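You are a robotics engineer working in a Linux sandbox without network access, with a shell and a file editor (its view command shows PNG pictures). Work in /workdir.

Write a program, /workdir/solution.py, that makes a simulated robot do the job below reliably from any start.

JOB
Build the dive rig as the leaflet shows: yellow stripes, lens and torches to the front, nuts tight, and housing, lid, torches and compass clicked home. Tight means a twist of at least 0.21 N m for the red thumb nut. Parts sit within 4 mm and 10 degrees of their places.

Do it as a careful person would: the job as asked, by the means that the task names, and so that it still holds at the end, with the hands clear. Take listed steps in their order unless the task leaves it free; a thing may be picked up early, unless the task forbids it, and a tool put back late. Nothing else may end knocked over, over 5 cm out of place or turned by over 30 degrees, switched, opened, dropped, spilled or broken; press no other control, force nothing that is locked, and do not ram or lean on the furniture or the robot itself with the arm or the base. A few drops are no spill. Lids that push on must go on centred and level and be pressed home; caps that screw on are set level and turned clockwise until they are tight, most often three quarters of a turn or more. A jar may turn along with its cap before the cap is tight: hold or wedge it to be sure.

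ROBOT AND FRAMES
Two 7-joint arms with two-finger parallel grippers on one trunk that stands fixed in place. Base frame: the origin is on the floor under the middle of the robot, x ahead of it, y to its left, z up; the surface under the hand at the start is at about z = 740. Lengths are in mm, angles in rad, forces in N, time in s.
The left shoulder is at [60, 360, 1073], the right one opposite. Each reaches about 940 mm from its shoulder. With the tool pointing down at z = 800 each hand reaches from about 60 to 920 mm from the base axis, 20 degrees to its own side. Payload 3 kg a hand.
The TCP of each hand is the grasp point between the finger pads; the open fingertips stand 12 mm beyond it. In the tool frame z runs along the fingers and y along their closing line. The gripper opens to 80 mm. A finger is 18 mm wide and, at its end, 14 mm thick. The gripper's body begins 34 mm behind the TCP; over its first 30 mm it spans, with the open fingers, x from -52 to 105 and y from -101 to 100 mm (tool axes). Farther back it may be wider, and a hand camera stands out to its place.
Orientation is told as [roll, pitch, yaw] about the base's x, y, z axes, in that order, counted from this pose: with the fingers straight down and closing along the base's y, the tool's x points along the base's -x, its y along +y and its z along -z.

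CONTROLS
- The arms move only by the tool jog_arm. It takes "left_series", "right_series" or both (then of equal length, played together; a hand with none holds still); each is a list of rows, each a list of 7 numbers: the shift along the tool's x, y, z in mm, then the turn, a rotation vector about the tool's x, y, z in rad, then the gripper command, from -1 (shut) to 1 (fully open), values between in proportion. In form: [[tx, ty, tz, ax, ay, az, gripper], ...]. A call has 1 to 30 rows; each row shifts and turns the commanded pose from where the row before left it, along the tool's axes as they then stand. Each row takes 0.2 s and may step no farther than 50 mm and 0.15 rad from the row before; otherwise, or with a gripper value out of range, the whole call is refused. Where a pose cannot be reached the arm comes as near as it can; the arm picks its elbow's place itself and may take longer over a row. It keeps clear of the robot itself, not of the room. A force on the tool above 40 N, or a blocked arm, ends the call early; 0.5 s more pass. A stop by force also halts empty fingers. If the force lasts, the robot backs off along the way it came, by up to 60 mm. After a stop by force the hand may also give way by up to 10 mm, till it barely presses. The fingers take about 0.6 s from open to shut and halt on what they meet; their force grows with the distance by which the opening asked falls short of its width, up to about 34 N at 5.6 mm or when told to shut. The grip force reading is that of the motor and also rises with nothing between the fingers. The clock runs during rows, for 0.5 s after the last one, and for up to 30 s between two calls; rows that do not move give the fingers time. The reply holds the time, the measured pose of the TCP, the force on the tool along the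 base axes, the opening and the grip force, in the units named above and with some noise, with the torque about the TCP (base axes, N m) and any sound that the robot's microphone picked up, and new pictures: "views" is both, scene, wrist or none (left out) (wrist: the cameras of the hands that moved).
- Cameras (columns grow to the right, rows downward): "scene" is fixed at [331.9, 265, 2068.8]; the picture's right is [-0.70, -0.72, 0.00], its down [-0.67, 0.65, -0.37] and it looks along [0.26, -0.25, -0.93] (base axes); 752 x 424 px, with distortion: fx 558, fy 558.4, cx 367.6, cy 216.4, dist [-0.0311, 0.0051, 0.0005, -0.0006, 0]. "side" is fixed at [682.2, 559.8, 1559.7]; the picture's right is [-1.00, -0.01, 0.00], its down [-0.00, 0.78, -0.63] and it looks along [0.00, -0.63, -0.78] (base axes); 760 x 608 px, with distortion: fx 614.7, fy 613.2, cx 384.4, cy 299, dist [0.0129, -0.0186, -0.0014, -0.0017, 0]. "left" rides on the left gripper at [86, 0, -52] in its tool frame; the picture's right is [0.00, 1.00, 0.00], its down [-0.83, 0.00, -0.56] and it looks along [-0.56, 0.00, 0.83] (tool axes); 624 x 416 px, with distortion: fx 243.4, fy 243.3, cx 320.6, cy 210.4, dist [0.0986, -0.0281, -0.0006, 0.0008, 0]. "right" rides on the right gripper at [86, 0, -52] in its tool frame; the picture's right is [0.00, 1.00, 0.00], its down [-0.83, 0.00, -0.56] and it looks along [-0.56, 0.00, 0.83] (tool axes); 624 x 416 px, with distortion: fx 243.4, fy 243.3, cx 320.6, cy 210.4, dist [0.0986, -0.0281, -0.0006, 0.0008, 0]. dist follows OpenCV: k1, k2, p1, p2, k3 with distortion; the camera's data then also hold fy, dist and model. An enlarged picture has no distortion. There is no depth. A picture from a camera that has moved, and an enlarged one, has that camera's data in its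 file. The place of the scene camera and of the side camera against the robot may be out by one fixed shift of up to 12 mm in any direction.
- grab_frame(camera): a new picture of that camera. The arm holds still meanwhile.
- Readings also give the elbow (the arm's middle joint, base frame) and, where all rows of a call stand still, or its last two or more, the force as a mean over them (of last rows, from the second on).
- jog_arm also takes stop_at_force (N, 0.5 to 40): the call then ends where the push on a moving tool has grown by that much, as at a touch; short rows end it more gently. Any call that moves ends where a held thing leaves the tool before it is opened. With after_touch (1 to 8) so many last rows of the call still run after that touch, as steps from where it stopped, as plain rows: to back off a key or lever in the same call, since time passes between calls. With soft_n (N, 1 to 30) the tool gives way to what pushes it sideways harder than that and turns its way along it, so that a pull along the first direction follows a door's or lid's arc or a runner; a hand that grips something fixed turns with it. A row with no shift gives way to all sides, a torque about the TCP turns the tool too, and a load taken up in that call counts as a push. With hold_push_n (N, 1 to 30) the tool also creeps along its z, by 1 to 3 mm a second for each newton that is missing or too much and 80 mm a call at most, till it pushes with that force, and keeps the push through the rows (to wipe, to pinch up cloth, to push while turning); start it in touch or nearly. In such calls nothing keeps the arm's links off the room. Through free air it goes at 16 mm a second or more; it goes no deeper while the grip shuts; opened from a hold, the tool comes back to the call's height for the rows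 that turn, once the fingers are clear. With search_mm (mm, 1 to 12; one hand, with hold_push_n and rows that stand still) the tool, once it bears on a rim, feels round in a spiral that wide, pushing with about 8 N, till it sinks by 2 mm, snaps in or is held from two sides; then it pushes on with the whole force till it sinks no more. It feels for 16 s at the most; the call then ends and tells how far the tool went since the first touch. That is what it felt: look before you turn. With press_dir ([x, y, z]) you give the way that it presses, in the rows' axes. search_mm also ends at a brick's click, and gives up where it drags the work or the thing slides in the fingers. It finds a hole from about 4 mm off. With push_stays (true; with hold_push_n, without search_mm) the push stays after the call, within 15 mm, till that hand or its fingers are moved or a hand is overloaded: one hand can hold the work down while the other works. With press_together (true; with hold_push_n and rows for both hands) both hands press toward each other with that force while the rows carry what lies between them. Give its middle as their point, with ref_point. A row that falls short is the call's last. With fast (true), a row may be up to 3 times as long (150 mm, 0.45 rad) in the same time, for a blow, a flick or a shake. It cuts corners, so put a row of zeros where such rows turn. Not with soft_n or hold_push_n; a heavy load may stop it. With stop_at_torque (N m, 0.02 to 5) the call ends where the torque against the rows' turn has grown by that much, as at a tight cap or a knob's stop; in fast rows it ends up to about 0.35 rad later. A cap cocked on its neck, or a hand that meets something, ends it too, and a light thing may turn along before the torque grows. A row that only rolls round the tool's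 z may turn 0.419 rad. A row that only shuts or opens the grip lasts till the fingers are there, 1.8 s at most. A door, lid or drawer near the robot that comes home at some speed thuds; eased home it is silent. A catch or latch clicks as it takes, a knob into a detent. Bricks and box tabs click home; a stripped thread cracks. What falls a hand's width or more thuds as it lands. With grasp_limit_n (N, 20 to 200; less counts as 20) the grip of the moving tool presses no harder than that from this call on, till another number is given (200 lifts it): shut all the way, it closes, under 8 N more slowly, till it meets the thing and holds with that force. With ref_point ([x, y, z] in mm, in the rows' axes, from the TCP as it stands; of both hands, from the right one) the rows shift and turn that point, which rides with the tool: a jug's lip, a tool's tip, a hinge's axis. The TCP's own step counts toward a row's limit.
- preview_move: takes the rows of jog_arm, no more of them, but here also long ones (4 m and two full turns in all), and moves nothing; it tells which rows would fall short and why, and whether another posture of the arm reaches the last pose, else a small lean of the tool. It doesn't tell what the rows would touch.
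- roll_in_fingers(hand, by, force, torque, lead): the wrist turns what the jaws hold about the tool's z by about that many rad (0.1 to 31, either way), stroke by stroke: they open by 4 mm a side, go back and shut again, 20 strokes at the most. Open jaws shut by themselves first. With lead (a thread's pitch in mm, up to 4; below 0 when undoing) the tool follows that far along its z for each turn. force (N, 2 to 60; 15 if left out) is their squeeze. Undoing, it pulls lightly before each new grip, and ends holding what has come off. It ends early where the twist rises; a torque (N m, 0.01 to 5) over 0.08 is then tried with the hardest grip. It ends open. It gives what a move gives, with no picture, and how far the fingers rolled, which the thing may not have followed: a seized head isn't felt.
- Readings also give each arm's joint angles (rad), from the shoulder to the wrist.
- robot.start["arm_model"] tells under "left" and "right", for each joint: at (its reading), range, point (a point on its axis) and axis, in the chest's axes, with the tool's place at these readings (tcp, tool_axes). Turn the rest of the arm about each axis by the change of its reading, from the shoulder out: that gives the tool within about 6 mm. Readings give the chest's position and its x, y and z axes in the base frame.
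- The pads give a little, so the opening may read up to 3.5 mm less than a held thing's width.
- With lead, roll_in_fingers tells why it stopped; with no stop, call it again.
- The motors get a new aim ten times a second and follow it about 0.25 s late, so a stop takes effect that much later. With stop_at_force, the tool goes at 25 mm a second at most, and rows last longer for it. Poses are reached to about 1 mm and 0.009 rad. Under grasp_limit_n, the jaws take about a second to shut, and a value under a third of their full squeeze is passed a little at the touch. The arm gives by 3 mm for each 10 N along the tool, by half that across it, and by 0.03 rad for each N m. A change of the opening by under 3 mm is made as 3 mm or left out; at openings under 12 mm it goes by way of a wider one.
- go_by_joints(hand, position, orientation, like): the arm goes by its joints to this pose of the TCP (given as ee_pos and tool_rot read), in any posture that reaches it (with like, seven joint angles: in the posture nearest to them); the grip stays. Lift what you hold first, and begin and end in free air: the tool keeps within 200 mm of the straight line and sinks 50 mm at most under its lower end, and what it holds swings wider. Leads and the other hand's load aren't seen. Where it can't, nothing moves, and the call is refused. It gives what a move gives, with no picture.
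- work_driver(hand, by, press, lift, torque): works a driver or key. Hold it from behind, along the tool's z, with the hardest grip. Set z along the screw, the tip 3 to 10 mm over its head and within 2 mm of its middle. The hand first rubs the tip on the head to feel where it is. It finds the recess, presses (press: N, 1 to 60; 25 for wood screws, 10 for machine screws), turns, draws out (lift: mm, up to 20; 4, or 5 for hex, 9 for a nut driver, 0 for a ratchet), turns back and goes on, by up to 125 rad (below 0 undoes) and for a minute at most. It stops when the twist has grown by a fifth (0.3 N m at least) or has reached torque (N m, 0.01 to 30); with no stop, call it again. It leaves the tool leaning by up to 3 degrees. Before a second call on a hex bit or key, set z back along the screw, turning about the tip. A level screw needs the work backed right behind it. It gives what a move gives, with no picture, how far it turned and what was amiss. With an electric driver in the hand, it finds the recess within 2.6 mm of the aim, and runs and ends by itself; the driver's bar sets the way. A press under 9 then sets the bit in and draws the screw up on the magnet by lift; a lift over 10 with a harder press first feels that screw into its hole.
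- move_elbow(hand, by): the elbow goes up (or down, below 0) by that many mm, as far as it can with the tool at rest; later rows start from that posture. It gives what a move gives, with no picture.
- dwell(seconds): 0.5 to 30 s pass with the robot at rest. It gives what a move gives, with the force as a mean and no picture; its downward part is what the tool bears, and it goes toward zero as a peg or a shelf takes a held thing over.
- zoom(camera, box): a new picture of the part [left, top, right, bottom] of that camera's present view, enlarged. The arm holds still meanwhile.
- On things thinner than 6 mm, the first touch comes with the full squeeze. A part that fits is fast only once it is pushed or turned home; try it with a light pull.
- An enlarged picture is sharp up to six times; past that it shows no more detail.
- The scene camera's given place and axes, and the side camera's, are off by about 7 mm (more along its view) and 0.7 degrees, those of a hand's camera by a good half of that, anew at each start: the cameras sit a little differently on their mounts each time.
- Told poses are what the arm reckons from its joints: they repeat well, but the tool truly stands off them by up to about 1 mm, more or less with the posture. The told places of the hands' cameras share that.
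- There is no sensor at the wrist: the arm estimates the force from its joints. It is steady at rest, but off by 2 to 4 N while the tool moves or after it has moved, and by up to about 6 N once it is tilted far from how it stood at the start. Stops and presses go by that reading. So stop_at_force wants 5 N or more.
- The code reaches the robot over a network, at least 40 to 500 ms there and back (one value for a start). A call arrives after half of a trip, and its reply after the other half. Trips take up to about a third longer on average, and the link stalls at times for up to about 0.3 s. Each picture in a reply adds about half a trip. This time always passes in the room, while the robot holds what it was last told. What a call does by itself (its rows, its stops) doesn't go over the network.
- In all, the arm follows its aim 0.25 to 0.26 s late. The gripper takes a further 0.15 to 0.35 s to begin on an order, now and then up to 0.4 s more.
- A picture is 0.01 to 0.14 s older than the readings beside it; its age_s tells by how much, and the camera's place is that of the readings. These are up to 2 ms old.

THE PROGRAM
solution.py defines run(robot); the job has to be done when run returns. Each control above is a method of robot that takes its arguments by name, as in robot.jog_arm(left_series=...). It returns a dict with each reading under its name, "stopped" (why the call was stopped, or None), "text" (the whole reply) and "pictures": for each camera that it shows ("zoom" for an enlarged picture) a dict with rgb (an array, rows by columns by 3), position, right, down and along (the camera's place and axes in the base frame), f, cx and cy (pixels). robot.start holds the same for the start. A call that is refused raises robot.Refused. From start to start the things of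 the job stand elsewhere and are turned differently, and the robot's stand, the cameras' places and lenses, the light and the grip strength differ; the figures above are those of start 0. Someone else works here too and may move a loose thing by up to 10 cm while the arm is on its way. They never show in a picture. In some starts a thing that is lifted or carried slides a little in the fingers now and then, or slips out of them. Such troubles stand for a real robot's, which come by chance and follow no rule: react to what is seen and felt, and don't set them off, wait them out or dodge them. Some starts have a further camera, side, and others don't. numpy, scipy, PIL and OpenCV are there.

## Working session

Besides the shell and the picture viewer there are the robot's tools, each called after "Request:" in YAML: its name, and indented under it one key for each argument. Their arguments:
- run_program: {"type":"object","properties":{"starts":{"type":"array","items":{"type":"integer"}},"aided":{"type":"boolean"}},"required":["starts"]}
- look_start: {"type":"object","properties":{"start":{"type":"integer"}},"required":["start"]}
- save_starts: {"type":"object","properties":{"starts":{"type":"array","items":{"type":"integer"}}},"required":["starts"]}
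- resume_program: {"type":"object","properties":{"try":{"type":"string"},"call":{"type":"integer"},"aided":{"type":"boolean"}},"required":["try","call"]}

Start 0 reads:
t: 0.0
left_ee_pos: [557.0, 108.3, 1077.9]
left_tool_rot: [0.002, -0.004, 0.0]
left_ft_force: [0.0, 0.0, 0.0]
left_wrist_torque: [0.0, 0.0, 0.0]
left_width: 80.0
left_grip_force: 0.0
left_joint angles: [0.365, 0.023, 0.106, 2.025, -0.007, 1.093, 0.475]
left_elbow: [140.1, 320.0, 1387.0]
right_ee_pos: [557.9, -302.2, 997.0]
right_tool_rot: [0.0, 0.002, 0.002]
right_ft_force: [0.0, 0.0, 0.0]
right_wrist_torque: [0.0, 0.0, 0.0]
right_width: 80.0
right_grip_force: 0.0
right_joint angles: [0.094, -0.044, 0.021, 2.325, 0.002, 0.862, 0.113]
right_elbow: [129.1, -352.1, 1391.8]
chest position: [-0.0, -0.1, 1073.0]
chest axes: [[1.0, 0.0004, 0.0], [-0.0004, 1.0, 0.0], [0.0, 0.0, 1.0]]
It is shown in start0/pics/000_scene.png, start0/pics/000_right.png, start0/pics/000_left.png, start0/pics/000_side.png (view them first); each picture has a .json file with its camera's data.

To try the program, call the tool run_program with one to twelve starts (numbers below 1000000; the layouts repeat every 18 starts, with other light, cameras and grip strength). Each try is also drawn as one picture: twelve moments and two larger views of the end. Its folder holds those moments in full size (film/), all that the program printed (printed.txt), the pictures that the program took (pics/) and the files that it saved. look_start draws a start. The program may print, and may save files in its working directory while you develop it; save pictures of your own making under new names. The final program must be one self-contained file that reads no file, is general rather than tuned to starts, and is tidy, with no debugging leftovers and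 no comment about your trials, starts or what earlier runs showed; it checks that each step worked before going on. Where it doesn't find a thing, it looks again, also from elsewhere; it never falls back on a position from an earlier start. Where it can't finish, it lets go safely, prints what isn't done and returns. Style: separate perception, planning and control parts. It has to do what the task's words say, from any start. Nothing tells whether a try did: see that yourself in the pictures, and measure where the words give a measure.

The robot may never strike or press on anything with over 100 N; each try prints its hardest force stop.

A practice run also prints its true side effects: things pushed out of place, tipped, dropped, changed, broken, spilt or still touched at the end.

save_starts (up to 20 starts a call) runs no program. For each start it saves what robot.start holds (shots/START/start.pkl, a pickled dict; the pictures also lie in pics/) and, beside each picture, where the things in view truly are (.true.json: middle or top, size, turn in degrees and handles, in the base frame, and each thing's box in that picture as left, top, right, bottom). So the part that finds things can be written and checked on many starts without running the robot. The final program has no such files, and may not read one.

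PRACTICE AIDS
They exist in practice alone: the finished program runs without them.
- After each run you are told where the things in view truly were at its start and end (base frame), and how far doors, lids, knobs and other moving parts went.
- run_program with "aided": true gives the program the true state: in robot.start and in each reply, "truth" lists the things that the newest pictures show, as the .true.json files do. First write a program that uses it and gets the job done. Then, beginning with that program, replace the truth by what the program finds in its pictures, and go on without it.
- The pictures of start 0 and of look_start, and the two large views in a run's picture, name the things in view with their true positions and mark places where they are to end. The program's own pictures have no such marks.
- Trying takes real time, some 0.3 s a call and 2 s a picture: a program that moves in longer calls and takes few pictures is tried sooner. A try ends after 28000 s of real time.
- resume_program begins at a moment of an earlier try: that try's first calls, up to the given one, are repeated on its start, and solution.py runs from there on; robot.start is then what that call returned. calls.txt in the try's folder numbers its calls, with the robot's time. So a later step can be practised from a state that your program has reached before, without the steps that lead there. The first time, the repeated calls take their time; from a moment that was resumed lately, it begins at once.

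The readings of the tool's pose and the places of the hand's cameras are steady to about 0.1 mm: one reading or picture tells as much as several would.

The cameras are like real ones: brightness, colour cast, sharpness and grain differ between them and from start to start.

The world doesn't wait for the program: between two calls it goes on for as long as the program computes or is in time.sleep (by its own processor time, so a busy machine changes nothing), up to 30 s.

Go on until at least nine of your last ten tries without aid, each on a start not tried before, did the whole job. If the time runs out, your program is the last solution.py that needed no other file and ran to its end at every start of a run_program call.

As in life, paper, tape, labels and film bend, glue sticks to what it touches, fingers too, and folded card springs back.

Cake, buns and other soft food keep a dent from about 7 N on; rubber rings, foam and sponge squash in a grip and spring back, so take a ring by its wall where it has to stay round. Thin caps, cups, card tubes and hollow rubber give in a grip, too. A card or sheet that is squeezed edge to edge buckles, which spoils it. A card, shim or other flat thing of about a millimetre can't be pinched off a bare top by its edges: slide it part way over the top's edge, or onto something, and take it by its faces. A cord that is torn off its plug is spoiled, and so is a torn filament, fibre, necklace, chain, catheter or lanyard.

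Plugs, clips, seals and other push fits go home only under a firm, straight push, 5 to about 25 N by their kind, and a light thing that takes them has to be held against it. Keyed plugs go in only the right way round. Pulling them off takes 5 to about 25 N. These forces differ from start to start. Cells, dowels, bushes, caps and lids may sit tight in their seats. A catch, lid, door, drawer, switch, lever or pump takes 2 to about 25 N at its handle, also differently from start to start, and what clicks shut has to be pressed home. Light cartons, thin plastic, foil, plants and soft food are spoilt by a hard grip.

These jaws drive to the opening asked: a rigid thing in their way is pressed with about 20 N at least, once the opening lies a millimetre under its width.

```bash
cd /workdir; ls -laR . | head -50; cat start0/pics/*.json; nproc; free -g; python3 -c "import cv2, scipy, numpy; print(cv2.__version__, scipy.__version__, numpy.__version__)"; pip list 2>/dev/null
```

```text
.:
total 16
drwxr-xr-x  4 agent agent 4096 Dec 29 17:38 .
drwxr-xr-x 22 root  root  4096 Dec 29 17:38 ..
drwxr-xr-x  2 agent agent 4096 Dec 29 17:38 pics
drwxr-xr-x  3 agent agent 4096 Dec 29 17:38 start0

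./pics:
total 8
drwxr-xr-x 2 agent agent 4096 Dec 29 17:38 .
drwxr-xr-x 4 agent agent 4096 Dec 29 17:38 ..

./start0:
total 12
drwxr-xr-x 3 agent agent 4096 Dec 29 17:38 .
drwxr-xr-x 4 agent agent 4096 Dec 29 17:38 ..
drwxr-xr-x 2 agent agent 4096 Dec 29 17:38 pics

./start0/pics:
total 1784
drwxr-xr-x 2 agent agent   4096 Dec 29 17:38 .
drwxr-xr-x 3 agent agent   4096 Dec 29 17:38 ..
-rw-r--r-- 1 agent agent    273 Jan  1  1970 000_left.json
-rw-r--r-- 1 agent agent 419674 Jan  1  1970 000_left.png
-rw-r--r-- 1 agent agent    272 Jan  1  1970 000_right.json
-rw-r--r-- 1 agent agent 343977 Jan  1  1970 000_right.png
-rw-r--r-- 1 agent agent    274 Jan  1  1970 000_scene.json
-rw-r--r-- 1 agent agent 451567 Jan  1  1970 000_scene.png
-rw-r--r-- 1 agent agent    274 Jan  1  1970 000_side.json
-rw-r--r-- 1 agent agent 579739 Jan  1  1970 000_side.png
{"position": [469.9, 108.5, 1129.7], "right": [-0.0009, 1.0, 0.0025], "down": [0.8247, -0.0007, 0.5656], "along": [0.5656, 0.0026, -0.8247], "f": 243.4, "cx": 320.6, "cy": 210.4, "fy": 243.3, "dist": [0.0986, -0.0281, -0.0006, 0.0008, 0], "model": "radial", "age_s": 0.127}{"position": [472.2, -301.8, 1049.0], "right": [-0.0016, 1.0, 0.0003], "down": [0.828, 0.0012, 0.5607], "along": [0.5607, 0.0011, -0.8281], "f": 243.4, "cx": 320.6, "cy": 210.4, "fy": 243.3, "dist": [0.0986, -0.0281, -0.0006, 0.0008, 0], "model": "radial", "age_s": 0.125}{"position": [331.9, 265.0, 2068.8], "right": [-0.6951, -0.7189, 0.0], "down": [-0.669, 0.6469, -0.3659], "along": [0.263, -0.2543, -0.9307], "f": 558.0, "cx": 367.6, "cy": 216.4, "fy": 558.4, "dist": [-0.0311, 0.0051, 0.0005, -0.0006, 0], "model": "radial", "age_s": 0.105}{"position": [682.2, 559.8, 1559.7], "right": [-1.0, -0.0056, 0.0], "down": [-0.0043, 0.7794, -0.6265], "along": [0.0035,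 -0.6265, -0.7794], "f": 614.7, "cx": 384.4, "cy": 299.0, "fy": 613.2, "dist": [0.0129, -0.0186, -0.0014, -0.0017, 0], "model": "radial", "age_s": 0.105}2
               total        used        free      shared  buff/cache   available
Mem:               3           0           3           0           0           3
Swap:              0           0           0
4.12.0 1.16.1 2.3.5
```

View /workdir/start0/pics/000_scene.png

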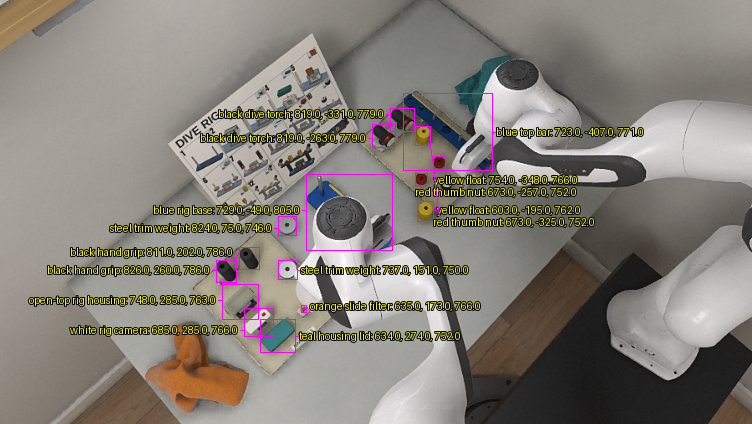

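View /workdir/start0/pics/000_side.png

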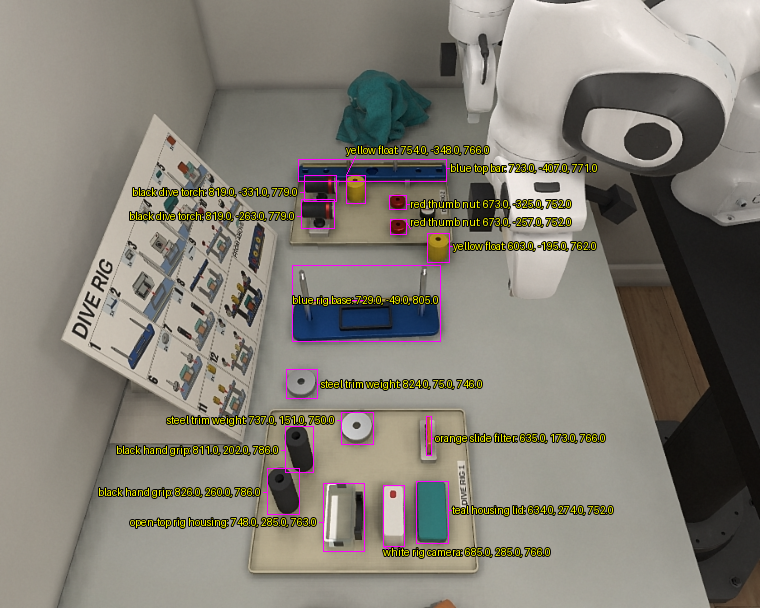

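View /workdir/start0/pics/000_left.png

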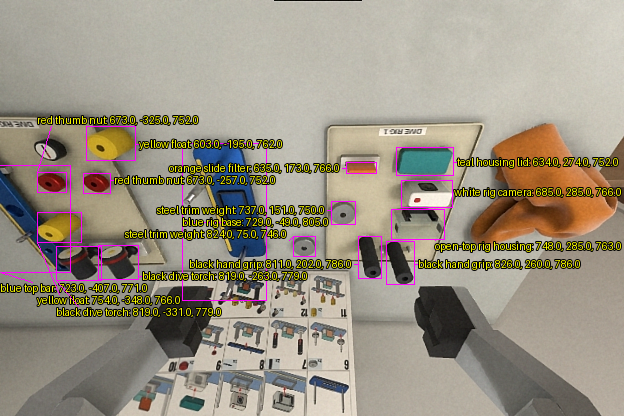

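View /workdir/start0/pics/000_right.png

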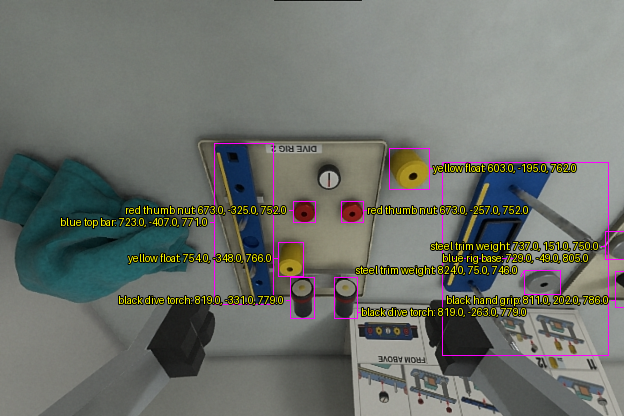

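Request:
save_starts:
  starts: [0,1,2,3,4,5,6,7,8,9,10,11,12,13,14,15,16,17]

```text
shots/0: start.pkl, pics/000_scene.true.json, pics/000_right.true.json, pics/000_left.true.json, pics/000_side.true.json
shots/1: start.pkl, pics/000_scene.true.json, pics/000_right.true.json, pics/000_left.true.json, pics/000_side.true.json
shots/2: start.pkl, pics/000_scene.true.json, pics/000_right.true.json, pics/000_left.true.json, pics/000_side.true.json
shots/3: start.pkl, pics/000_scene.true.json, pics/000_right.true.json, pics/000_left.true.json, pics/000_side.true.json
shots/4: start.pkl, pics/000_scene.true.json, pics/000_right.true.json, pics/000_left.true.json, pics/000_side.true.json
shots/5: start.pkl, pics/000_scene.true.json, pics/000_right.true.json, pics/000_left.true.json, pics/000_side.true.json
shots/6: start.pkl, pics/000_scene.true.json, pics/000_right.true.json, pics/000_left.true.json, pics/000_side.true.json
shots/7: start.pkl, pics/000_scene.true.json, pics/000_right.true.json, pics/000_left.true.json, pics/000_side.true.json
shots/8: start.pkl, pics/000_scene.true.json, pics/000_right.true.json, pics/000_left.true.json, pics/000_side.true.json
shots/9: start.pkl, pics/000_scene.true.json, pics/000_right.true.json, pics/000_left.true.json, pics/000_side.true.json
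shots/10: start.pkl, pics/000_scene.true.json, pics/000_right.true.json, pics/000_left.true.json, pics/000_side.true.json
shots/11: start.pkl, pics/000_scene.true.json, pics/000_right.true.json, pics/000_left.true.json, pics/000_side.true.json
shots/12: start.pkl, pics/000_scene.true.json, pics/000_right.true.json, pics/000_left.true.json, pics/000_side.true.json
shots/13: start.pkl, pics/000_scene.true.json, pics/000_right.true.json, pics/000_left.true.json, pics/000_side.true.json
shots/14: start.pkl, pics/000_scene.true.json, pics/000_right.true.json, pics/000_left.true.json, pics/000_side.true.json
shots/15: start.pkl, pics/000_scene.true.json, pics/000_right.true.json, pics/000_left.true.json, pics/000_side.true.json
shots/16: start.pkl, pics/000_scene.true.json, pics/000_right.true.json, pics/000_left.true.json, pics/000_side.true.json
shots/17: start.pkl, pics/000_scene.true.json, pics/000_right.true.json, pics/000_left.true.json, pics/000_side.true.json
```

```bash
cd /workdir; ls shots/0 shots/0/pics; cat shots/0/pics/000_side.true.json; python3 -c "
import pickle
d=pickle.load(open('shots/0/start.pkl','rb'))
for k,v in d.items():
    if k=='pictures':
        for c,p in v.items(): print(c,{kk:(vv.shape if kk=='rgb' else vv) for kk,vv in p.items()})
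    else: print(k,repr(v))
"
```

```text
shots/0:
pics
start.pkl

shots/0/pics:
000_left.json
000_left.png
000_left.true.json
000_right.json
000_right.png
000_right.true.json
000_scene.json
000_scene.png
000_scene.true.json
000_side.json
000_side.png
000_side.true.json
{"time_s": 0.0, "things": [{"name": "blue rig base", "centre": [729.0, -49.0, 805.0], "size": [240.0, 76.0, 131.0], "yaw": 3.0, "tilt": 0, "foot_top_z": [740.0, 871.0], "box": [292, 265, 440, 341]}, {"name": "steel trim weight", "centre": [824.0, 75.0, 746.0], "size": [46.0, 44.0, 12.0], "yaw": 3.0, "tilt": 0, "foot_top_z": [740.0, 752.0], "box": [286, 369, 317, 398]}, {"name": "black hand grip", "centre": [826.0, 260.0, 786.0], "size": [30.0, 29.0, 84.0], "yaw": -134.0, "tilt": 0, "foot_top_z": [744.0, 828.0], "box": [267, 468, 299, 514]}, {"name": "steel trim weight", "centre": [737.0, 151.0, 750.0], "size": [46.0, 44.0, 12.0], "yaw": -2.0, "tilt": 0, "foot_top_z": [744.0, 756.0], "box": [341, 412, 373, 444]}, {"name": "black hand grip", "centre": [811.0, 202.0, 786.0], "size": [30.0, 29.0, 84.0], "yaw": -42.0, "tilt": 0, "foot_top_z": [744.0, 828.0], "box": [285, 426, 313, 472]}, {"name": "white rig camera", "centre": [685.0, 285.0, 766.0], "size": [64.0, 26.0, 44.0], "yaw": -90.0, "tilt": 0, "foot_top_z": [744.0, 788.0], "box": [383, 485, 404, 546]}, {"name": "orange slide filter", "centre": [635.0, 173.0, 766.0], "size": [44.0, 4.0, 40.0], "yaw": -90.0, "tilt": 0, "foot_top_z": [746.0, 786.0], "box": [426, 416, 431, 455]}, {"name": "blue top bar", "centre": [723.0, -407.0, 771.0], "size": [296.0, 36.0, 35.0], "yaw": 0.0, "tilt": 0, "foot_top_z": [754.0, 789.0], "box": [298, 159, 446, 181]}, {"name": "yellow float", "centre": [603.0, -195.0, 762.0], "size": [36.0, 34.0, 44.0], "yaw": 79.0, "tilt": 0,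 "foot_top_z": [740.0, 784.0], "box": [427, 233, 449, 262]}, {"name": "yellow float", "centre": [754.0, -348.0, 766.0], "size": [36.0, 34.0, 44.0], "yaw": -121.0, "tilt": 0, "foot_top_z": [744.0, 788.0], "box": [346, 175, 365, 203]}, {"name": "open-top rig housing", "centre": [748.0, 285.0, 763.0], "size": [76.0, 47.0, 38.0], "yaw": -90.0, "tilt": 0, "foot_top_z": [744.0, 782.0], "box": [323, 483, 364, 551]}, {"name": "teal housing lid", "centre": [634.0, 274.0, 752.0], "size": [76.0, 38.0, 16.0], "yaw": 89.0, "tilt": 0, "foot_top_z": [744.0, 760.0], "box": [416, 481, 448, 543]}, {"name": "red thumb nut", "centre": [673.0, -257.0, 752.0], "size": [30.0, 30.0, 16.0], "yaw": -90.0, "tilt": 0, "foot_top_z": [744.0, 760.0], "box": [390, 219, 406, 234]}, {"name": "red thumb nut", "centre": [673.0, -325.0, 752.0], "size": [30.0, 30.0, 16.0], "yaw": -90.0, "tilt": 0, "foot_top_z": [744.0, 760.0], "box": [389, 195, 406, 209]}, {"name": "black dive torch", "centre": [819.0, -263.0, 779.0], "size": [36.0, 56.0, 62.0], "yaw": -90.0, "tilt": 0, "foot_top_z": [748.0, 810.0], "box": [301, 199, 334, 228]}, {"name": "black dive torch", "centre": [819.0, -331.0, 779.0], "size": [36.0, 56.0, 62.0], "yaw": -90.0, "tilt": 0, "foot_top_z": [748.0, 810.0], "box": [304, 175, 336, 201]}]}stopped None
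text 't: 0.0\nleft_ee_pos: [557.0, 108.3, 1077.9]\nleft_tool_rot: [0.002, -0.004, 0.0]\nleft_ft_force: [0.0, 0.0, 0.0]\nleft_wrist_torque: [0.0, 0.0, 0.0]\nleft_width: 80.0\nleft_grip_force: 0.0\nleft_joint angles: [0.365, 0.023, 0.106, 2.025, -0.007, 1.093, 0.475]\nleft_elbow: [140.1, 320.0, 1387.0]\nright_ee_pos: [557.9, -302.2, 997.0]\nright_tool_rot: [0.0, 0.002, 0.002]\nright_ft_force: [0.0, 0.0, 0.0]\nright_wrist_torque: [0.0, 0.0, 0.0]\nright_width: 80.0\nright_grip_force: 0.0\nright_joint angles: [0.094, -0.044, 0.021, 2.325, 0.002, 0.862, 0.113]\nright_elbow: [129.1, -352.1, 1391.8]\nchest position: [-0.0, -0.1, 1073.0]\nchest axes: [[1.0, 0.0004, 0.0], [-0.0004, 1.0, 0.0], [0.0, 0.0, 1.0]]'
t 0.0
left_ee_pos [557.0, 108.3, 1077.9]
left_tool_rot [0.002, -0.004, 0.0]
left_ft_force [0.0, 0.0, 0.0]
left_wrist_torque [0.0, 0.0, 0.0]
left_width 80.0
left_grip_force 0.0
left_joint angles [0.365, 0.023, 0.106, 2.025, -0.007, 1.093, 0.475]
left_elbow [140.1, 320.0, 1387.0]
right_ee_pos [557.9, -302.2, 997.0]
right_tool_rot [0.0, 0.002, 0.002]
right_ft_force [0.0, 0.0, 0.0]
right_wrist_torque [0.0, 0.0, 0.0]
right_width 80.0
right_grip_force 0.0
right_joint angles [0.094, -0.044, 0.021, 2.325, 0.002, 0.862, 0.113]
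right_elbow [129.1, -352.1, 1391.8]
chest position [-0.0, -0.1, 1073.0]
chest axes [[1.0, 0.0004, 0.0], [-0.0004, 1.0, 0.0], [0.0, 0.0, 1.0]]
scene {'position': array([ 331.9,  265. , 2068.8]), 'right': array([-0.6951, -0.7189,  0.    ]), 'down': array([-0.669 ,  0.6469, -0.3659]), 'along': array([ 0.263 , -0.2543, -0.9307]), 'f': 558.0, 'cx': 367.6, 'cy': 216.4, 'fy': 558.4, 'dist': array([-0.0311,  0.0051,  0.0005, -0.0006,  0.    ]), 'model': 'radial', 'age_s': 0.105, 'rgb': (424, 752, 3)}
right {'position': array([ 472.2, -301.8, 1049. ]), 'right': array([-1.6e-03,  1.0e+00,  3.0e-04]), 'down': array([0.828 , 0.0012, 0.5607]), 'along': array([ 0.5607,  0.0011, -0.8281]), 'f': 243.4, 'cx': 320.6, 'cy': 210.4, 'fy': 243.3, 'dist': array([ 0.0986, -0.0281, -0.0006,  0.0008,  0.    ]), 'model': 'radial', 'age_s': 0.125, 'rgb': (416, 624, 3)}
left {'position': array([ 469.9,  108.5, 1129.7]), 'right': array([-9.0e-04,  1.0e+00,  2.5e-03]), 'down': array([ 8.247e-01, -7.000e-04,  5.656e-01]), 'along': array([ 0.5656,  0.0026, -0.8247]), 'f': 243.4, 'cx': 320.6, 'cy': 210.4, 'fy': 243.3, 'dist': array([ 0.0986, -0.0281, -0.0006,  0.0008,  0.    ]), 'model': 'radial', 'age_s': 0.127, 'rgb': (416, 624, 3)}
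side {'position': array([ 682.2,  559.8, 1559.7]), 'right': array([-1.    , -0.0056,  0.    ]), 'down': array([-0.0043,  0.7794, -0.6265]), 'along': array([ 0.0035, -0.6265, -0.7794]), 'f': 614.7, 'cx': 384.4, 'cy': 299.0, 'fy': 613.2, 'dist': array([ 0.0129, -0.0186, -0.0014, -0.0017,  0.    ]), 'model': 'radial', 'age_s': 0.105, 'rgb': (608, 760, 3)}
arm_model {'left': {'at': [0.36442, 0.02199, 0.10664, 2.02406, -0.00698, 1.0931, 0.47456], 'range': [[-2.86234, 2.86234], [-1.72788, 1.72788], [-2.86234, 2.86234], [0.10472, 3.03687], [-2.86234, 2.86234], [-0.57596, 3.12414], [-3.64774, 2.07694]], 'point': [[60.0, 360.0, 0.0], [60.0, 360.0, 0.0], [66.5, 357.5, 315.9], [140.0, 320.1, 314.1], [477.8, 147.8, 211.8], [477.8, 147.8, 211.8], [556.5, 107.9, 105.0]], 'axis': [[0.0, 0.0, -1.0], [0.3564, 0.9343, 0.0], [-0.0206, 0.0079, -0.9998], [0.4538, 0.8911, -0.0023], [-0.7919, 0.4045, 0.4575], [0.4567, 0.8896, 0.0039], [-0.004, -0.0024, 1.0]], 'slides': [False, False, False, False, False, False, False], 'tcp': [556.9, 108.1, 5.0], 'tool_axes': [[-1.0, -0.0003, -0.004], [-0.0003, 1.0, 0.0024], [0.004, 0.0024, -1.0]]}, 'right': {'at': [0.09407, -0.04276, 0.02094, 2.32478, 0.00175, 0.86132, 0.11292], 'range': [[-2.86234, 2.86234], [-1.72788, 1.72788], [-2.86234, 2.86234], [0.10472, 3.03687], [-2.86234, 2.86234], [-0.57596, 3.12414], [-3.64774, 2.07694]], 'point': [[60.0, -360.0, 0.0], [60.0, -360.0, 0.0], [46.5, -361.3, 315.7], [128.4, -351.8, 319.2], [470.9, -312.4, 131.1], [470.9, -312.4, 131.1], [558.2, -302.4, 23.9]], 'axis': [[0.0, 0.0, 1.0], [-0.094, 0.9956, 0.0], [-0.0426, -0.004, 0.9991], [-0.1148, 0.9934, -0.0009], [0.7526, 0.0864, -0.6527], [-0.1136, 0.9935, 0.0004], [-0.0018, 0.0003, -1.0]], 'slides': [False, False, False, False, False, False, False], 'tcp': [558.0, -302.4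, -76.1], 'tool_axes': [[-1.0, -0.0009, 0.0018], [-0.0009, 1.0, 0.0003], [-0.0018, 0.0003, -1.0]]}}
```

```bash
cd /workdir; mkdir -p tmp; cat > tmp/mont.py <<'E'
import sys, cv2, numpy as np
def mont(files,out,cols=3,scale=1.0,labels=None):
    ims=[cv2.imread(f) for f in files]
    ims=[cv2.resize(i,None,fx=scale,fy=scale,interpolation=cv2.INTER_AREA if scale<1 else cv2.INTER_CUBIC) for i in ims]
    h=max(i.shape[0] for i in ims); w=max(i.shape[1] for i in ims)
    rows=(len(ims)+cols-1)//cols
    M=np.zeros((rows*h,cols*w,3),np.uint8)
    for k,i in enumerate(ims):
        r,c=divmod(k,cols); M[r*h:r*h+i.shape[0],c*w:c*w+i.shape[1]]=i
        t=labels[k] if labels else '/'.join(files[k].split('/')[-3:])
        cv2.putText(M,t,(c*w+3,r*h+14),0,0.45,(0,255,255),1)
    cv2.imwrite(out,M)
if __name__=='__main__':
    mont(sys.argv[4:],sys.argv[1],int(sys.argv[2]),float(sys.argv[3]))
E
python3 tmp/mont.py tmp/m1.png 3 0.85 $(for i in 0 1 2 3 4 5 6 7 8; do echo shots/$i/pics/000_side.png; done); python3 tmp/mont.py tmp/m2.png 3 0.85 $(for i in 9 10 11 12 13 14 15 16 17; do echo shots/$i/pics/000_side.png; done)
```

```text
(no output)
```

View /workdir/tmp/m1.png

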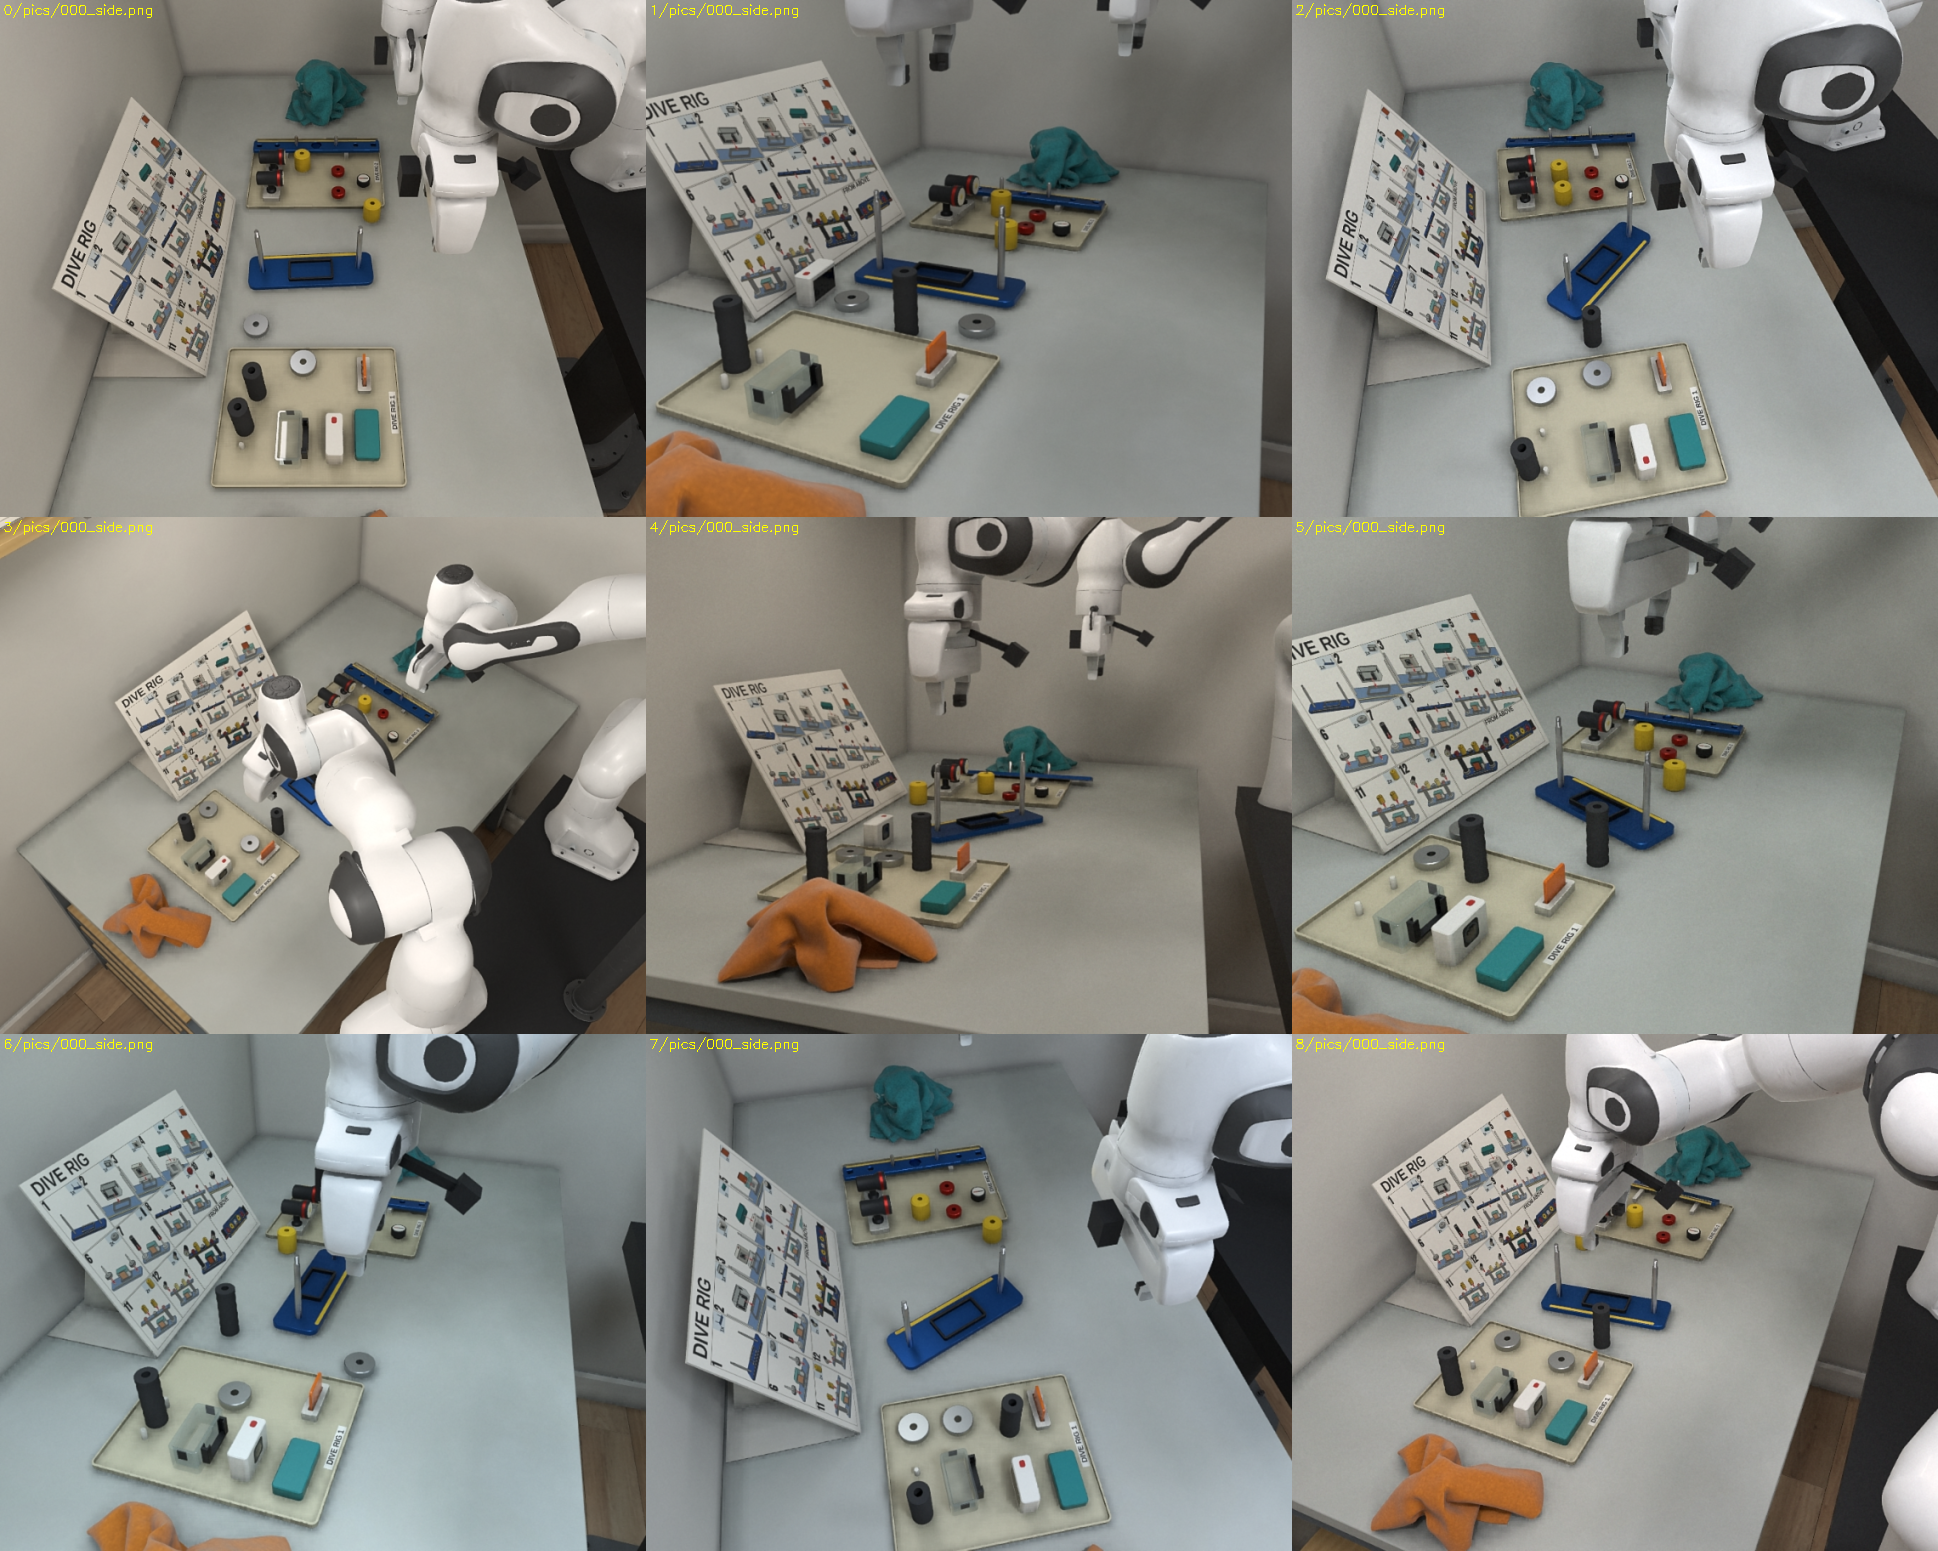

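View /workdir/tmp/m2.png

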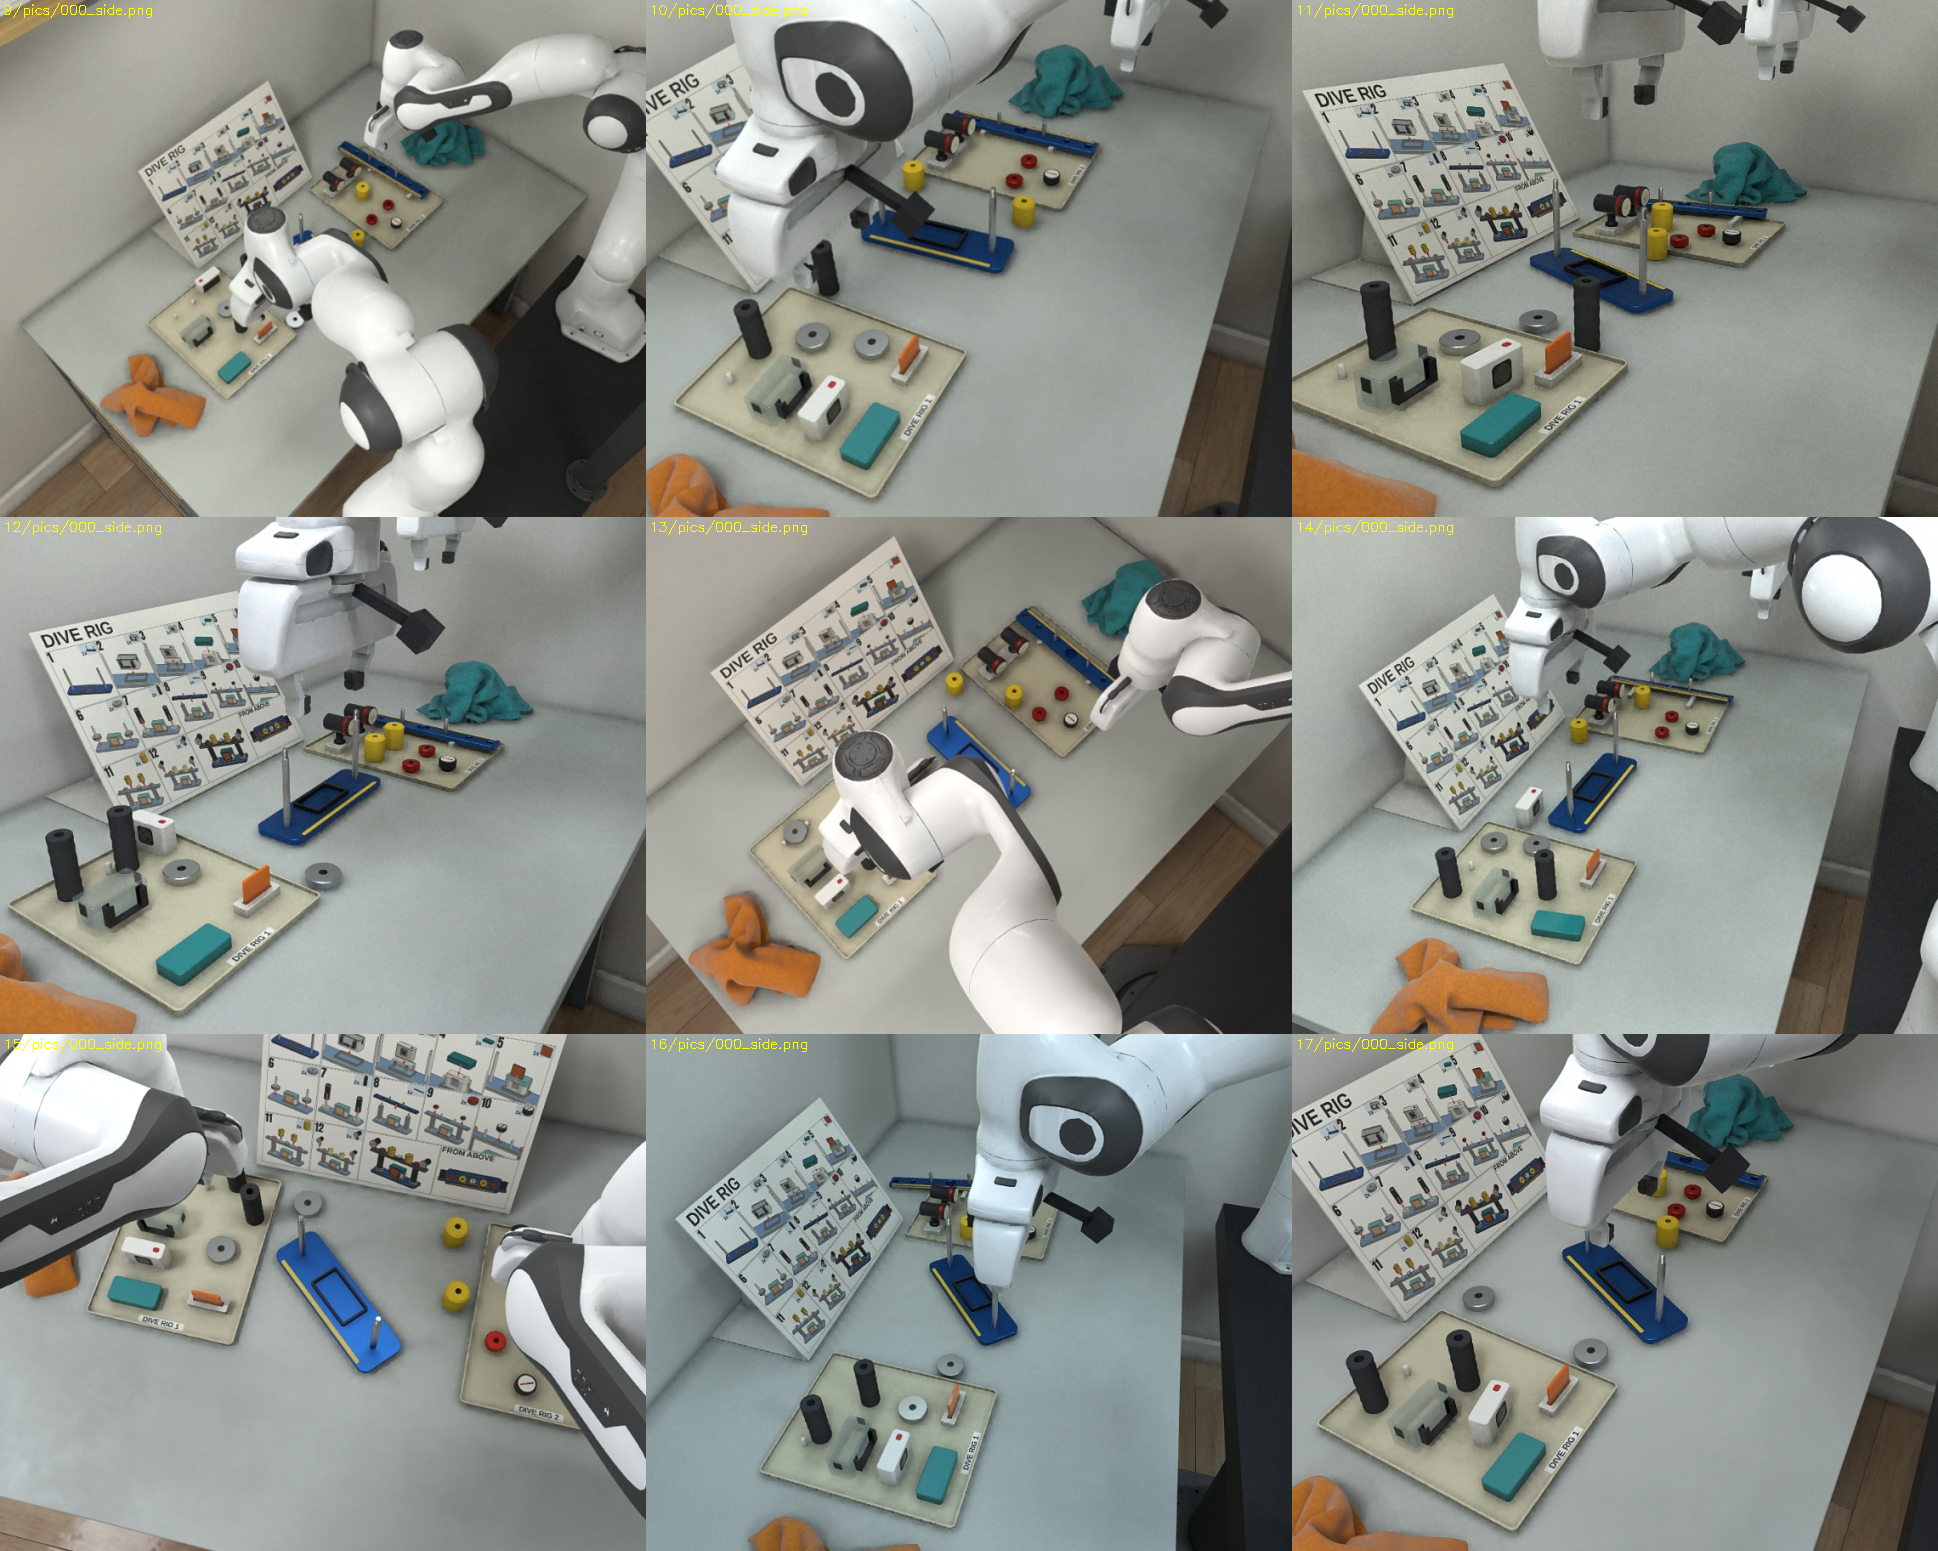

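```bash
cd /workdir; cat > tmp/truth.py <<'E'
import json,glob
def truth(s):
    out={}
    for f in glob.glob(f'/workdir/shots/{s}/pics/*.true.json'):
        for t in json.load(open(f))['things']:
            out[(t['name'],tuple(t['centre']))]=t
    return sorted(out.values(),key=lambda t:t['name'])
if __name__=='__main__':
    names=sorted({t['name'] for s in range(18) for t in truth(s)})
    for n in names:
        print(n, {tuple(t['size']) for s in range(18) for t in truth(s) if t['name']==n})
        print('   ',' | '.join(f"{s}:"+';'.join('%d,%d,%d y%d'%(*t['centre'][:2],t['foot_top_z'][0],t['yaw']) for t in truth(s) if t['name']==n) for s in range(18)))
    print({k for s in range(18) for t in truth(s) for k in t})
E
python3 tmp/truth.py
cat > solution.py <<'E'
import numpy as np, cv2
def run(robot):
    r=robot.go_by_joints(hand='right',position=[700,-60,1000],orientation=[0,-0.45,0])
    print(r['text'])
    r=robot.grab_frame(camera='right')
    for box in ([160,60,470,416],):
        robot.zoom(camera='right',box=box)
E
```

```text
black dive torch {(36.0, 56.0, 62.0)}
    0:819,-263,748 y-90;819,-331,748 y-90 | 1:819,-213,748 y-90;819,-281,748 y-90 | 2:769,-213,748 y-90;769,-281,748 y-90 | 3:769,-263,748 y-90;769,-331,748 y-90 | 4:766,-216,748 y-88;768,-284,748 y-88 | 5:816,-165,748 y-87;819,-233,748 y-87 | 6:819,-263,748 y-90;819,-331,748 y-90 | 7:769,-213,748 y-90;769,-281,748 y-90 | 8:769,-313,748 y-90;769,-381,748 y-90 | 9:769,-213,748 y-90;769,-281,748 y-90 | 10:769,-213,748 y-90;769,-281,748 y-90 | 11:869,-263,748 y-90;869,-331,748 y-90 | 12:819,-113,748 y-90;819,-181,748 y-90 | 13:819,-163,748 y-90;819,-231,748 y-90 | 14:769,-266,748 y-88;771,-334,748 y-88 | 15:769,-213,748 y-90;769,-281,748 y-90 | 16:769,-213,748 y-90;769,-281,748 y-90 | 17:769,-313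,748 y-90;769,-381,748 y-90
black hand grip {(30.0, 29.0, 84.0)}
    0:826,260,744 y-134;811,202,744 y-42 | 1:846,307,744 y-148;709,161,740 y-122 | 2:800,334,744 y-51;681,136,740 y-9 | 3:608,114,740 y145;757,269,744 y-156 | 4:760,343,744 y22;649,232,744 y35 | 5:760,275,744 y-54;640,174,740 y-70 | 6:836,270,744 y-33;820,68,740 y120 | 7:781,341,744 y-92;634,248,744 y133 | 8:777,241,744 y-90;605,39,740 y-76 | 9:641,251,744 y58;738,134,740 y-120 | 10:766,146,740 y-94;777,285,744 y-90 | 11:693,104,740 y-125;877,235,744 y-90 | 12:829,449,744 y-90;821,371,744 y-3 | 13:686,300,744 y95;717,241,744 y121 | 14:777,291,744 y-90;635,239,744 y-5 | 15:795,239,744 y-98;744,196,744 y-2 | 16:717,241,744 y111;760,321,744 y143 | 17:777,241,744 y-90;699,159,744 y-127
blue rig base {(240.0, 76.0, 131.0)}
    0:729,-49,740 y3 | 1:728,23,740 y-179 | 2:643,-13,740 y-135 | 3:631,-19,740 y-4 | 4:625,-5,740 y51 | 5:694,55,740 y-20 | 6:717,-74,740 y-93 | 7:670,39,740 y23 | 8:640,-55,740 y-172 | 9:620,-4,740 y-16 | 10:673,-14,740 y-175 | 11:784,-72,740 y-19 | 12:715,86,740 y-89 | 13:685,10,740 y-1 | 14:675,-34,740 y-93 | 15:636,36,740 y-132 | 16:632,-27,740 y133 | 17:617,-99,740 y152
blue top bar {(296.0, 36.0, 35.0)}
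    0:723,-407,754 y0 | 1:723,-357,754 y0 | 2:653,-399,740 y-9 | 3:673,-407,754 y0 | 4:626,-407,743 y-1 | 5:727,-313,754 y3 | 6:723,-407,754 y0 | 7:673,-357,754 y0 | 8:705,-496,743 y175 | 9:715,-358,754 y-176 | 10:673,-357,754 y0 | 11:806,-423,754 y12 | 12:723,-257,754 y0 | 13:723,-307,754 y0 | 14:669,-451,747 y-178 | 15:703,-362,754 y8 | 16:785,-372,742 y-174 | 17:673,-457,754 y0
open-top rig housing {(76.0, 47.0, 38.0)}
    0:748,285,744 y-90 | 1:752,342,744 y-92 | 2:698,335,744 y-90 | 3:689,295,744 y-89 | 4:700,341,744 y-92 | 5:759,387,744 y-90 | 6:757,295,744 y-91 | 7:720,316,744 y-89 | 8:698,235,744 y-90 | 9:698,335,744 y-90 | 10:698,335,744 y-90 | 11:798,285,744 y-90 | 12:751,443,744 y-90 | 13:748,385,744 y-90 | 14:698,285,744 y-90 | 15:698,335,744 y-90 | 16:698,335,744 y-90 | 17:698,235,744 y-90
orange slide filter {(44.0, 4.0, 40.0)}
    0:635,173,746 y-90 | 1:635,233,746 y-92 | 2:585,223,746 y-90 | 3:577,182,746 y-89 | 4:583,233,746 y-92 | 5:646,275,746 y-90 | 6:643,184,746 y-91 | 7:585,230,746 y-92 | 8:585,123,746 y-90 | 9:585,223,746 y-90 | 10:585,223,746 y-90 | 11:685,173,746 y-90 | 12:636,332,746 y-90 | 13:635,273,746 y-90 | 14:585,173,746 y-90 | 15:585,223,746 y-90 | 16:585,223,746 y-90 | 17:585,123,746 y-90
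red thumb nut {(30.0, 30.0, 16.0)}
    0:673,-257,744 y-90;673,-325,744 y-90 | 1:673,-207,744 y-90;673,-275,744 y-90 | 2:623,-207,744 y-90;623,-275,744 y-90 | 3:623,-257,744 y-90;637,-339,744 y105 | 4:623,-205,744 y14;622,-283,744 y-88 | 5:670,-166,744 y-87;673,-234,744 y-87 | 6:684,-243,744 y17;673,-325,744 y-90 | 7:623,-207,744 y-90;623,-275,744 y-90 | 8:623,-307,744 y-90;637,-378,744 y164 | 9:623,-207,744 y-90;623,-275,744 y-90 | 10:623,-207,744 y-90;623,-275,744 y-90 | 11:740,-254,744 y109;723,-325,744 y-90 | 12:665,-101,744 y-75;673,-175,744 y-90 | 13:673,-157,744 y-90;673,-225,744 y-90 | 14:623,-264,744 y-88;625,-332,744 y-88 | 15:623,-207,744 y-90;623,-275,744 y-90 | 16:623,-207,744 y-90;623,-275,744 y-90 | 17:623,-307,744 y-90;623,-375,744 y-90
steel trim weight {(46.0, 44.0, 12.0)}
    0:824,75,740 y3;737,151,744 y-2 | 1:810,121,740 y-112;631,123,740 y47 | 2:773,219,744 y-90;684,205,744 y-67 | 3:629,190,744 y-115;775,187,744 y-20 | 4:771,222,744 y-92;705,225,744 y-92 | 5:834,271,744 y-90;841,190,740 y56 | 6:603,93,740 y-44;752,205,744 y133 | 7:772,219,744 y-92;706,221,744 y-92 | 8:756,108,744 y-40;644,117,744 y-65 | 9:561,147,740 y176;703,241,744 y-91 | 10:647,216,744 y83;725,239,744 y-7 | 11:775,84,740 y-36;816,178,744 y131 | 12:603,245,740 y23;750,344,744 y-23 | 13:830,362,744 y44;648,176,740 y123 | 14:773,169,744 y-90;702,149,744 y153 | 15:786,120,740 y11;674,230,744 y140 | 16:617,144,740 y69;645,243,744 y-73 | 17:588,40,740 y-75;785,25,740 y-178
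teal housing lid {(76.0, 38.0, 16.0)}
    0:634,274,744 y89 | 1:627,346,744 y-92 | 2:573,335,744 y-90 | 3:564,293,744 y-89 | 4:575,345,744 y-92 | 5:634,387,744 y-90 | 6:632,296,744 y-91 | 7:577,342,744 y-92 | 8:573,235,744 y-90 | 9:573,335,744 y-90 | 10:573,335,744 y-90 | 11:673,285,744 y-90 | 12:625,444,744 y-90 | 13:623,385,744 y-90 | 14:587,297,744 y12 | 15:573,335,744 y-90 | 16:573,335,744 y-90 | 17:573,235,744 y-90
white rig camera {(64.0, 26.0, 44.0)}
    0:685,285,744 y-90 | 1:866,118,740 y92 | 2:641,344,744 y92 | 3:626,294,744 y-89 | 4:763,133,740 y-93 | 5:696,387,744 y-90 | 6:694,295,744 y-91 | 7:639,340,744 y-92 | 8:635,235,744 y-90 | 9:789,222,744 y88 | 10:635,335,744 y-90 | 11:724,233,744 y-98 | 12:833,316,744 y-174 | 13:685,385,744 y-90 | 14:755,73,740 y-88 | 15:635,335,744 y-90 | 16:635,335,744 y-90 | 17:633,195,744 y-79
yellow float {(36.0, 34.0, 44.0)}
    0:603,-195,740 y79;754,-348,744 y-121 | 1:686,-146,740 y51;741,-275,744 y-90 | 2:691,-207,744 y-90;691,-275,744 y-90 | 3:567,-178,740 y-144;691,-325,744 y-90 | 4:798,-137,740 y-136;686,-250,744 y-171 | 5:624,-72,740 y-63;727,-190,744 y-110 | 6:813,-188,740 y-26;744,-301,744 y-154 | 7:685,-220,744 y19;565,-135,740 y-30 | 8:704,-343,744 y49;771,-226,740 y110 | 9:604,-129,740 y-160;699,-255,744 y-135 | 10:782,-134,740 y9;571,-122,740 y77 | 11:755,-199,740 y-93;801,-317,744 y-57 | 12:741,-107,744 y-90;741,-175,744 y-90 | 13:843,-79,740 y82;735,-145,744 y55 | 14:782,-192,740 y68;707,-366,744 y-3 | 15:677,-137,740 y-179;783,-119,740 y166 | 16:691,-207,744 y-90;699,-293,744 y112 | 17:607,-235,740 y-52;684,-354,744 y-142
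{'foot_top_z', 'tilt', 'yaw', 'box', 'size', 'centre', 'name'}
```

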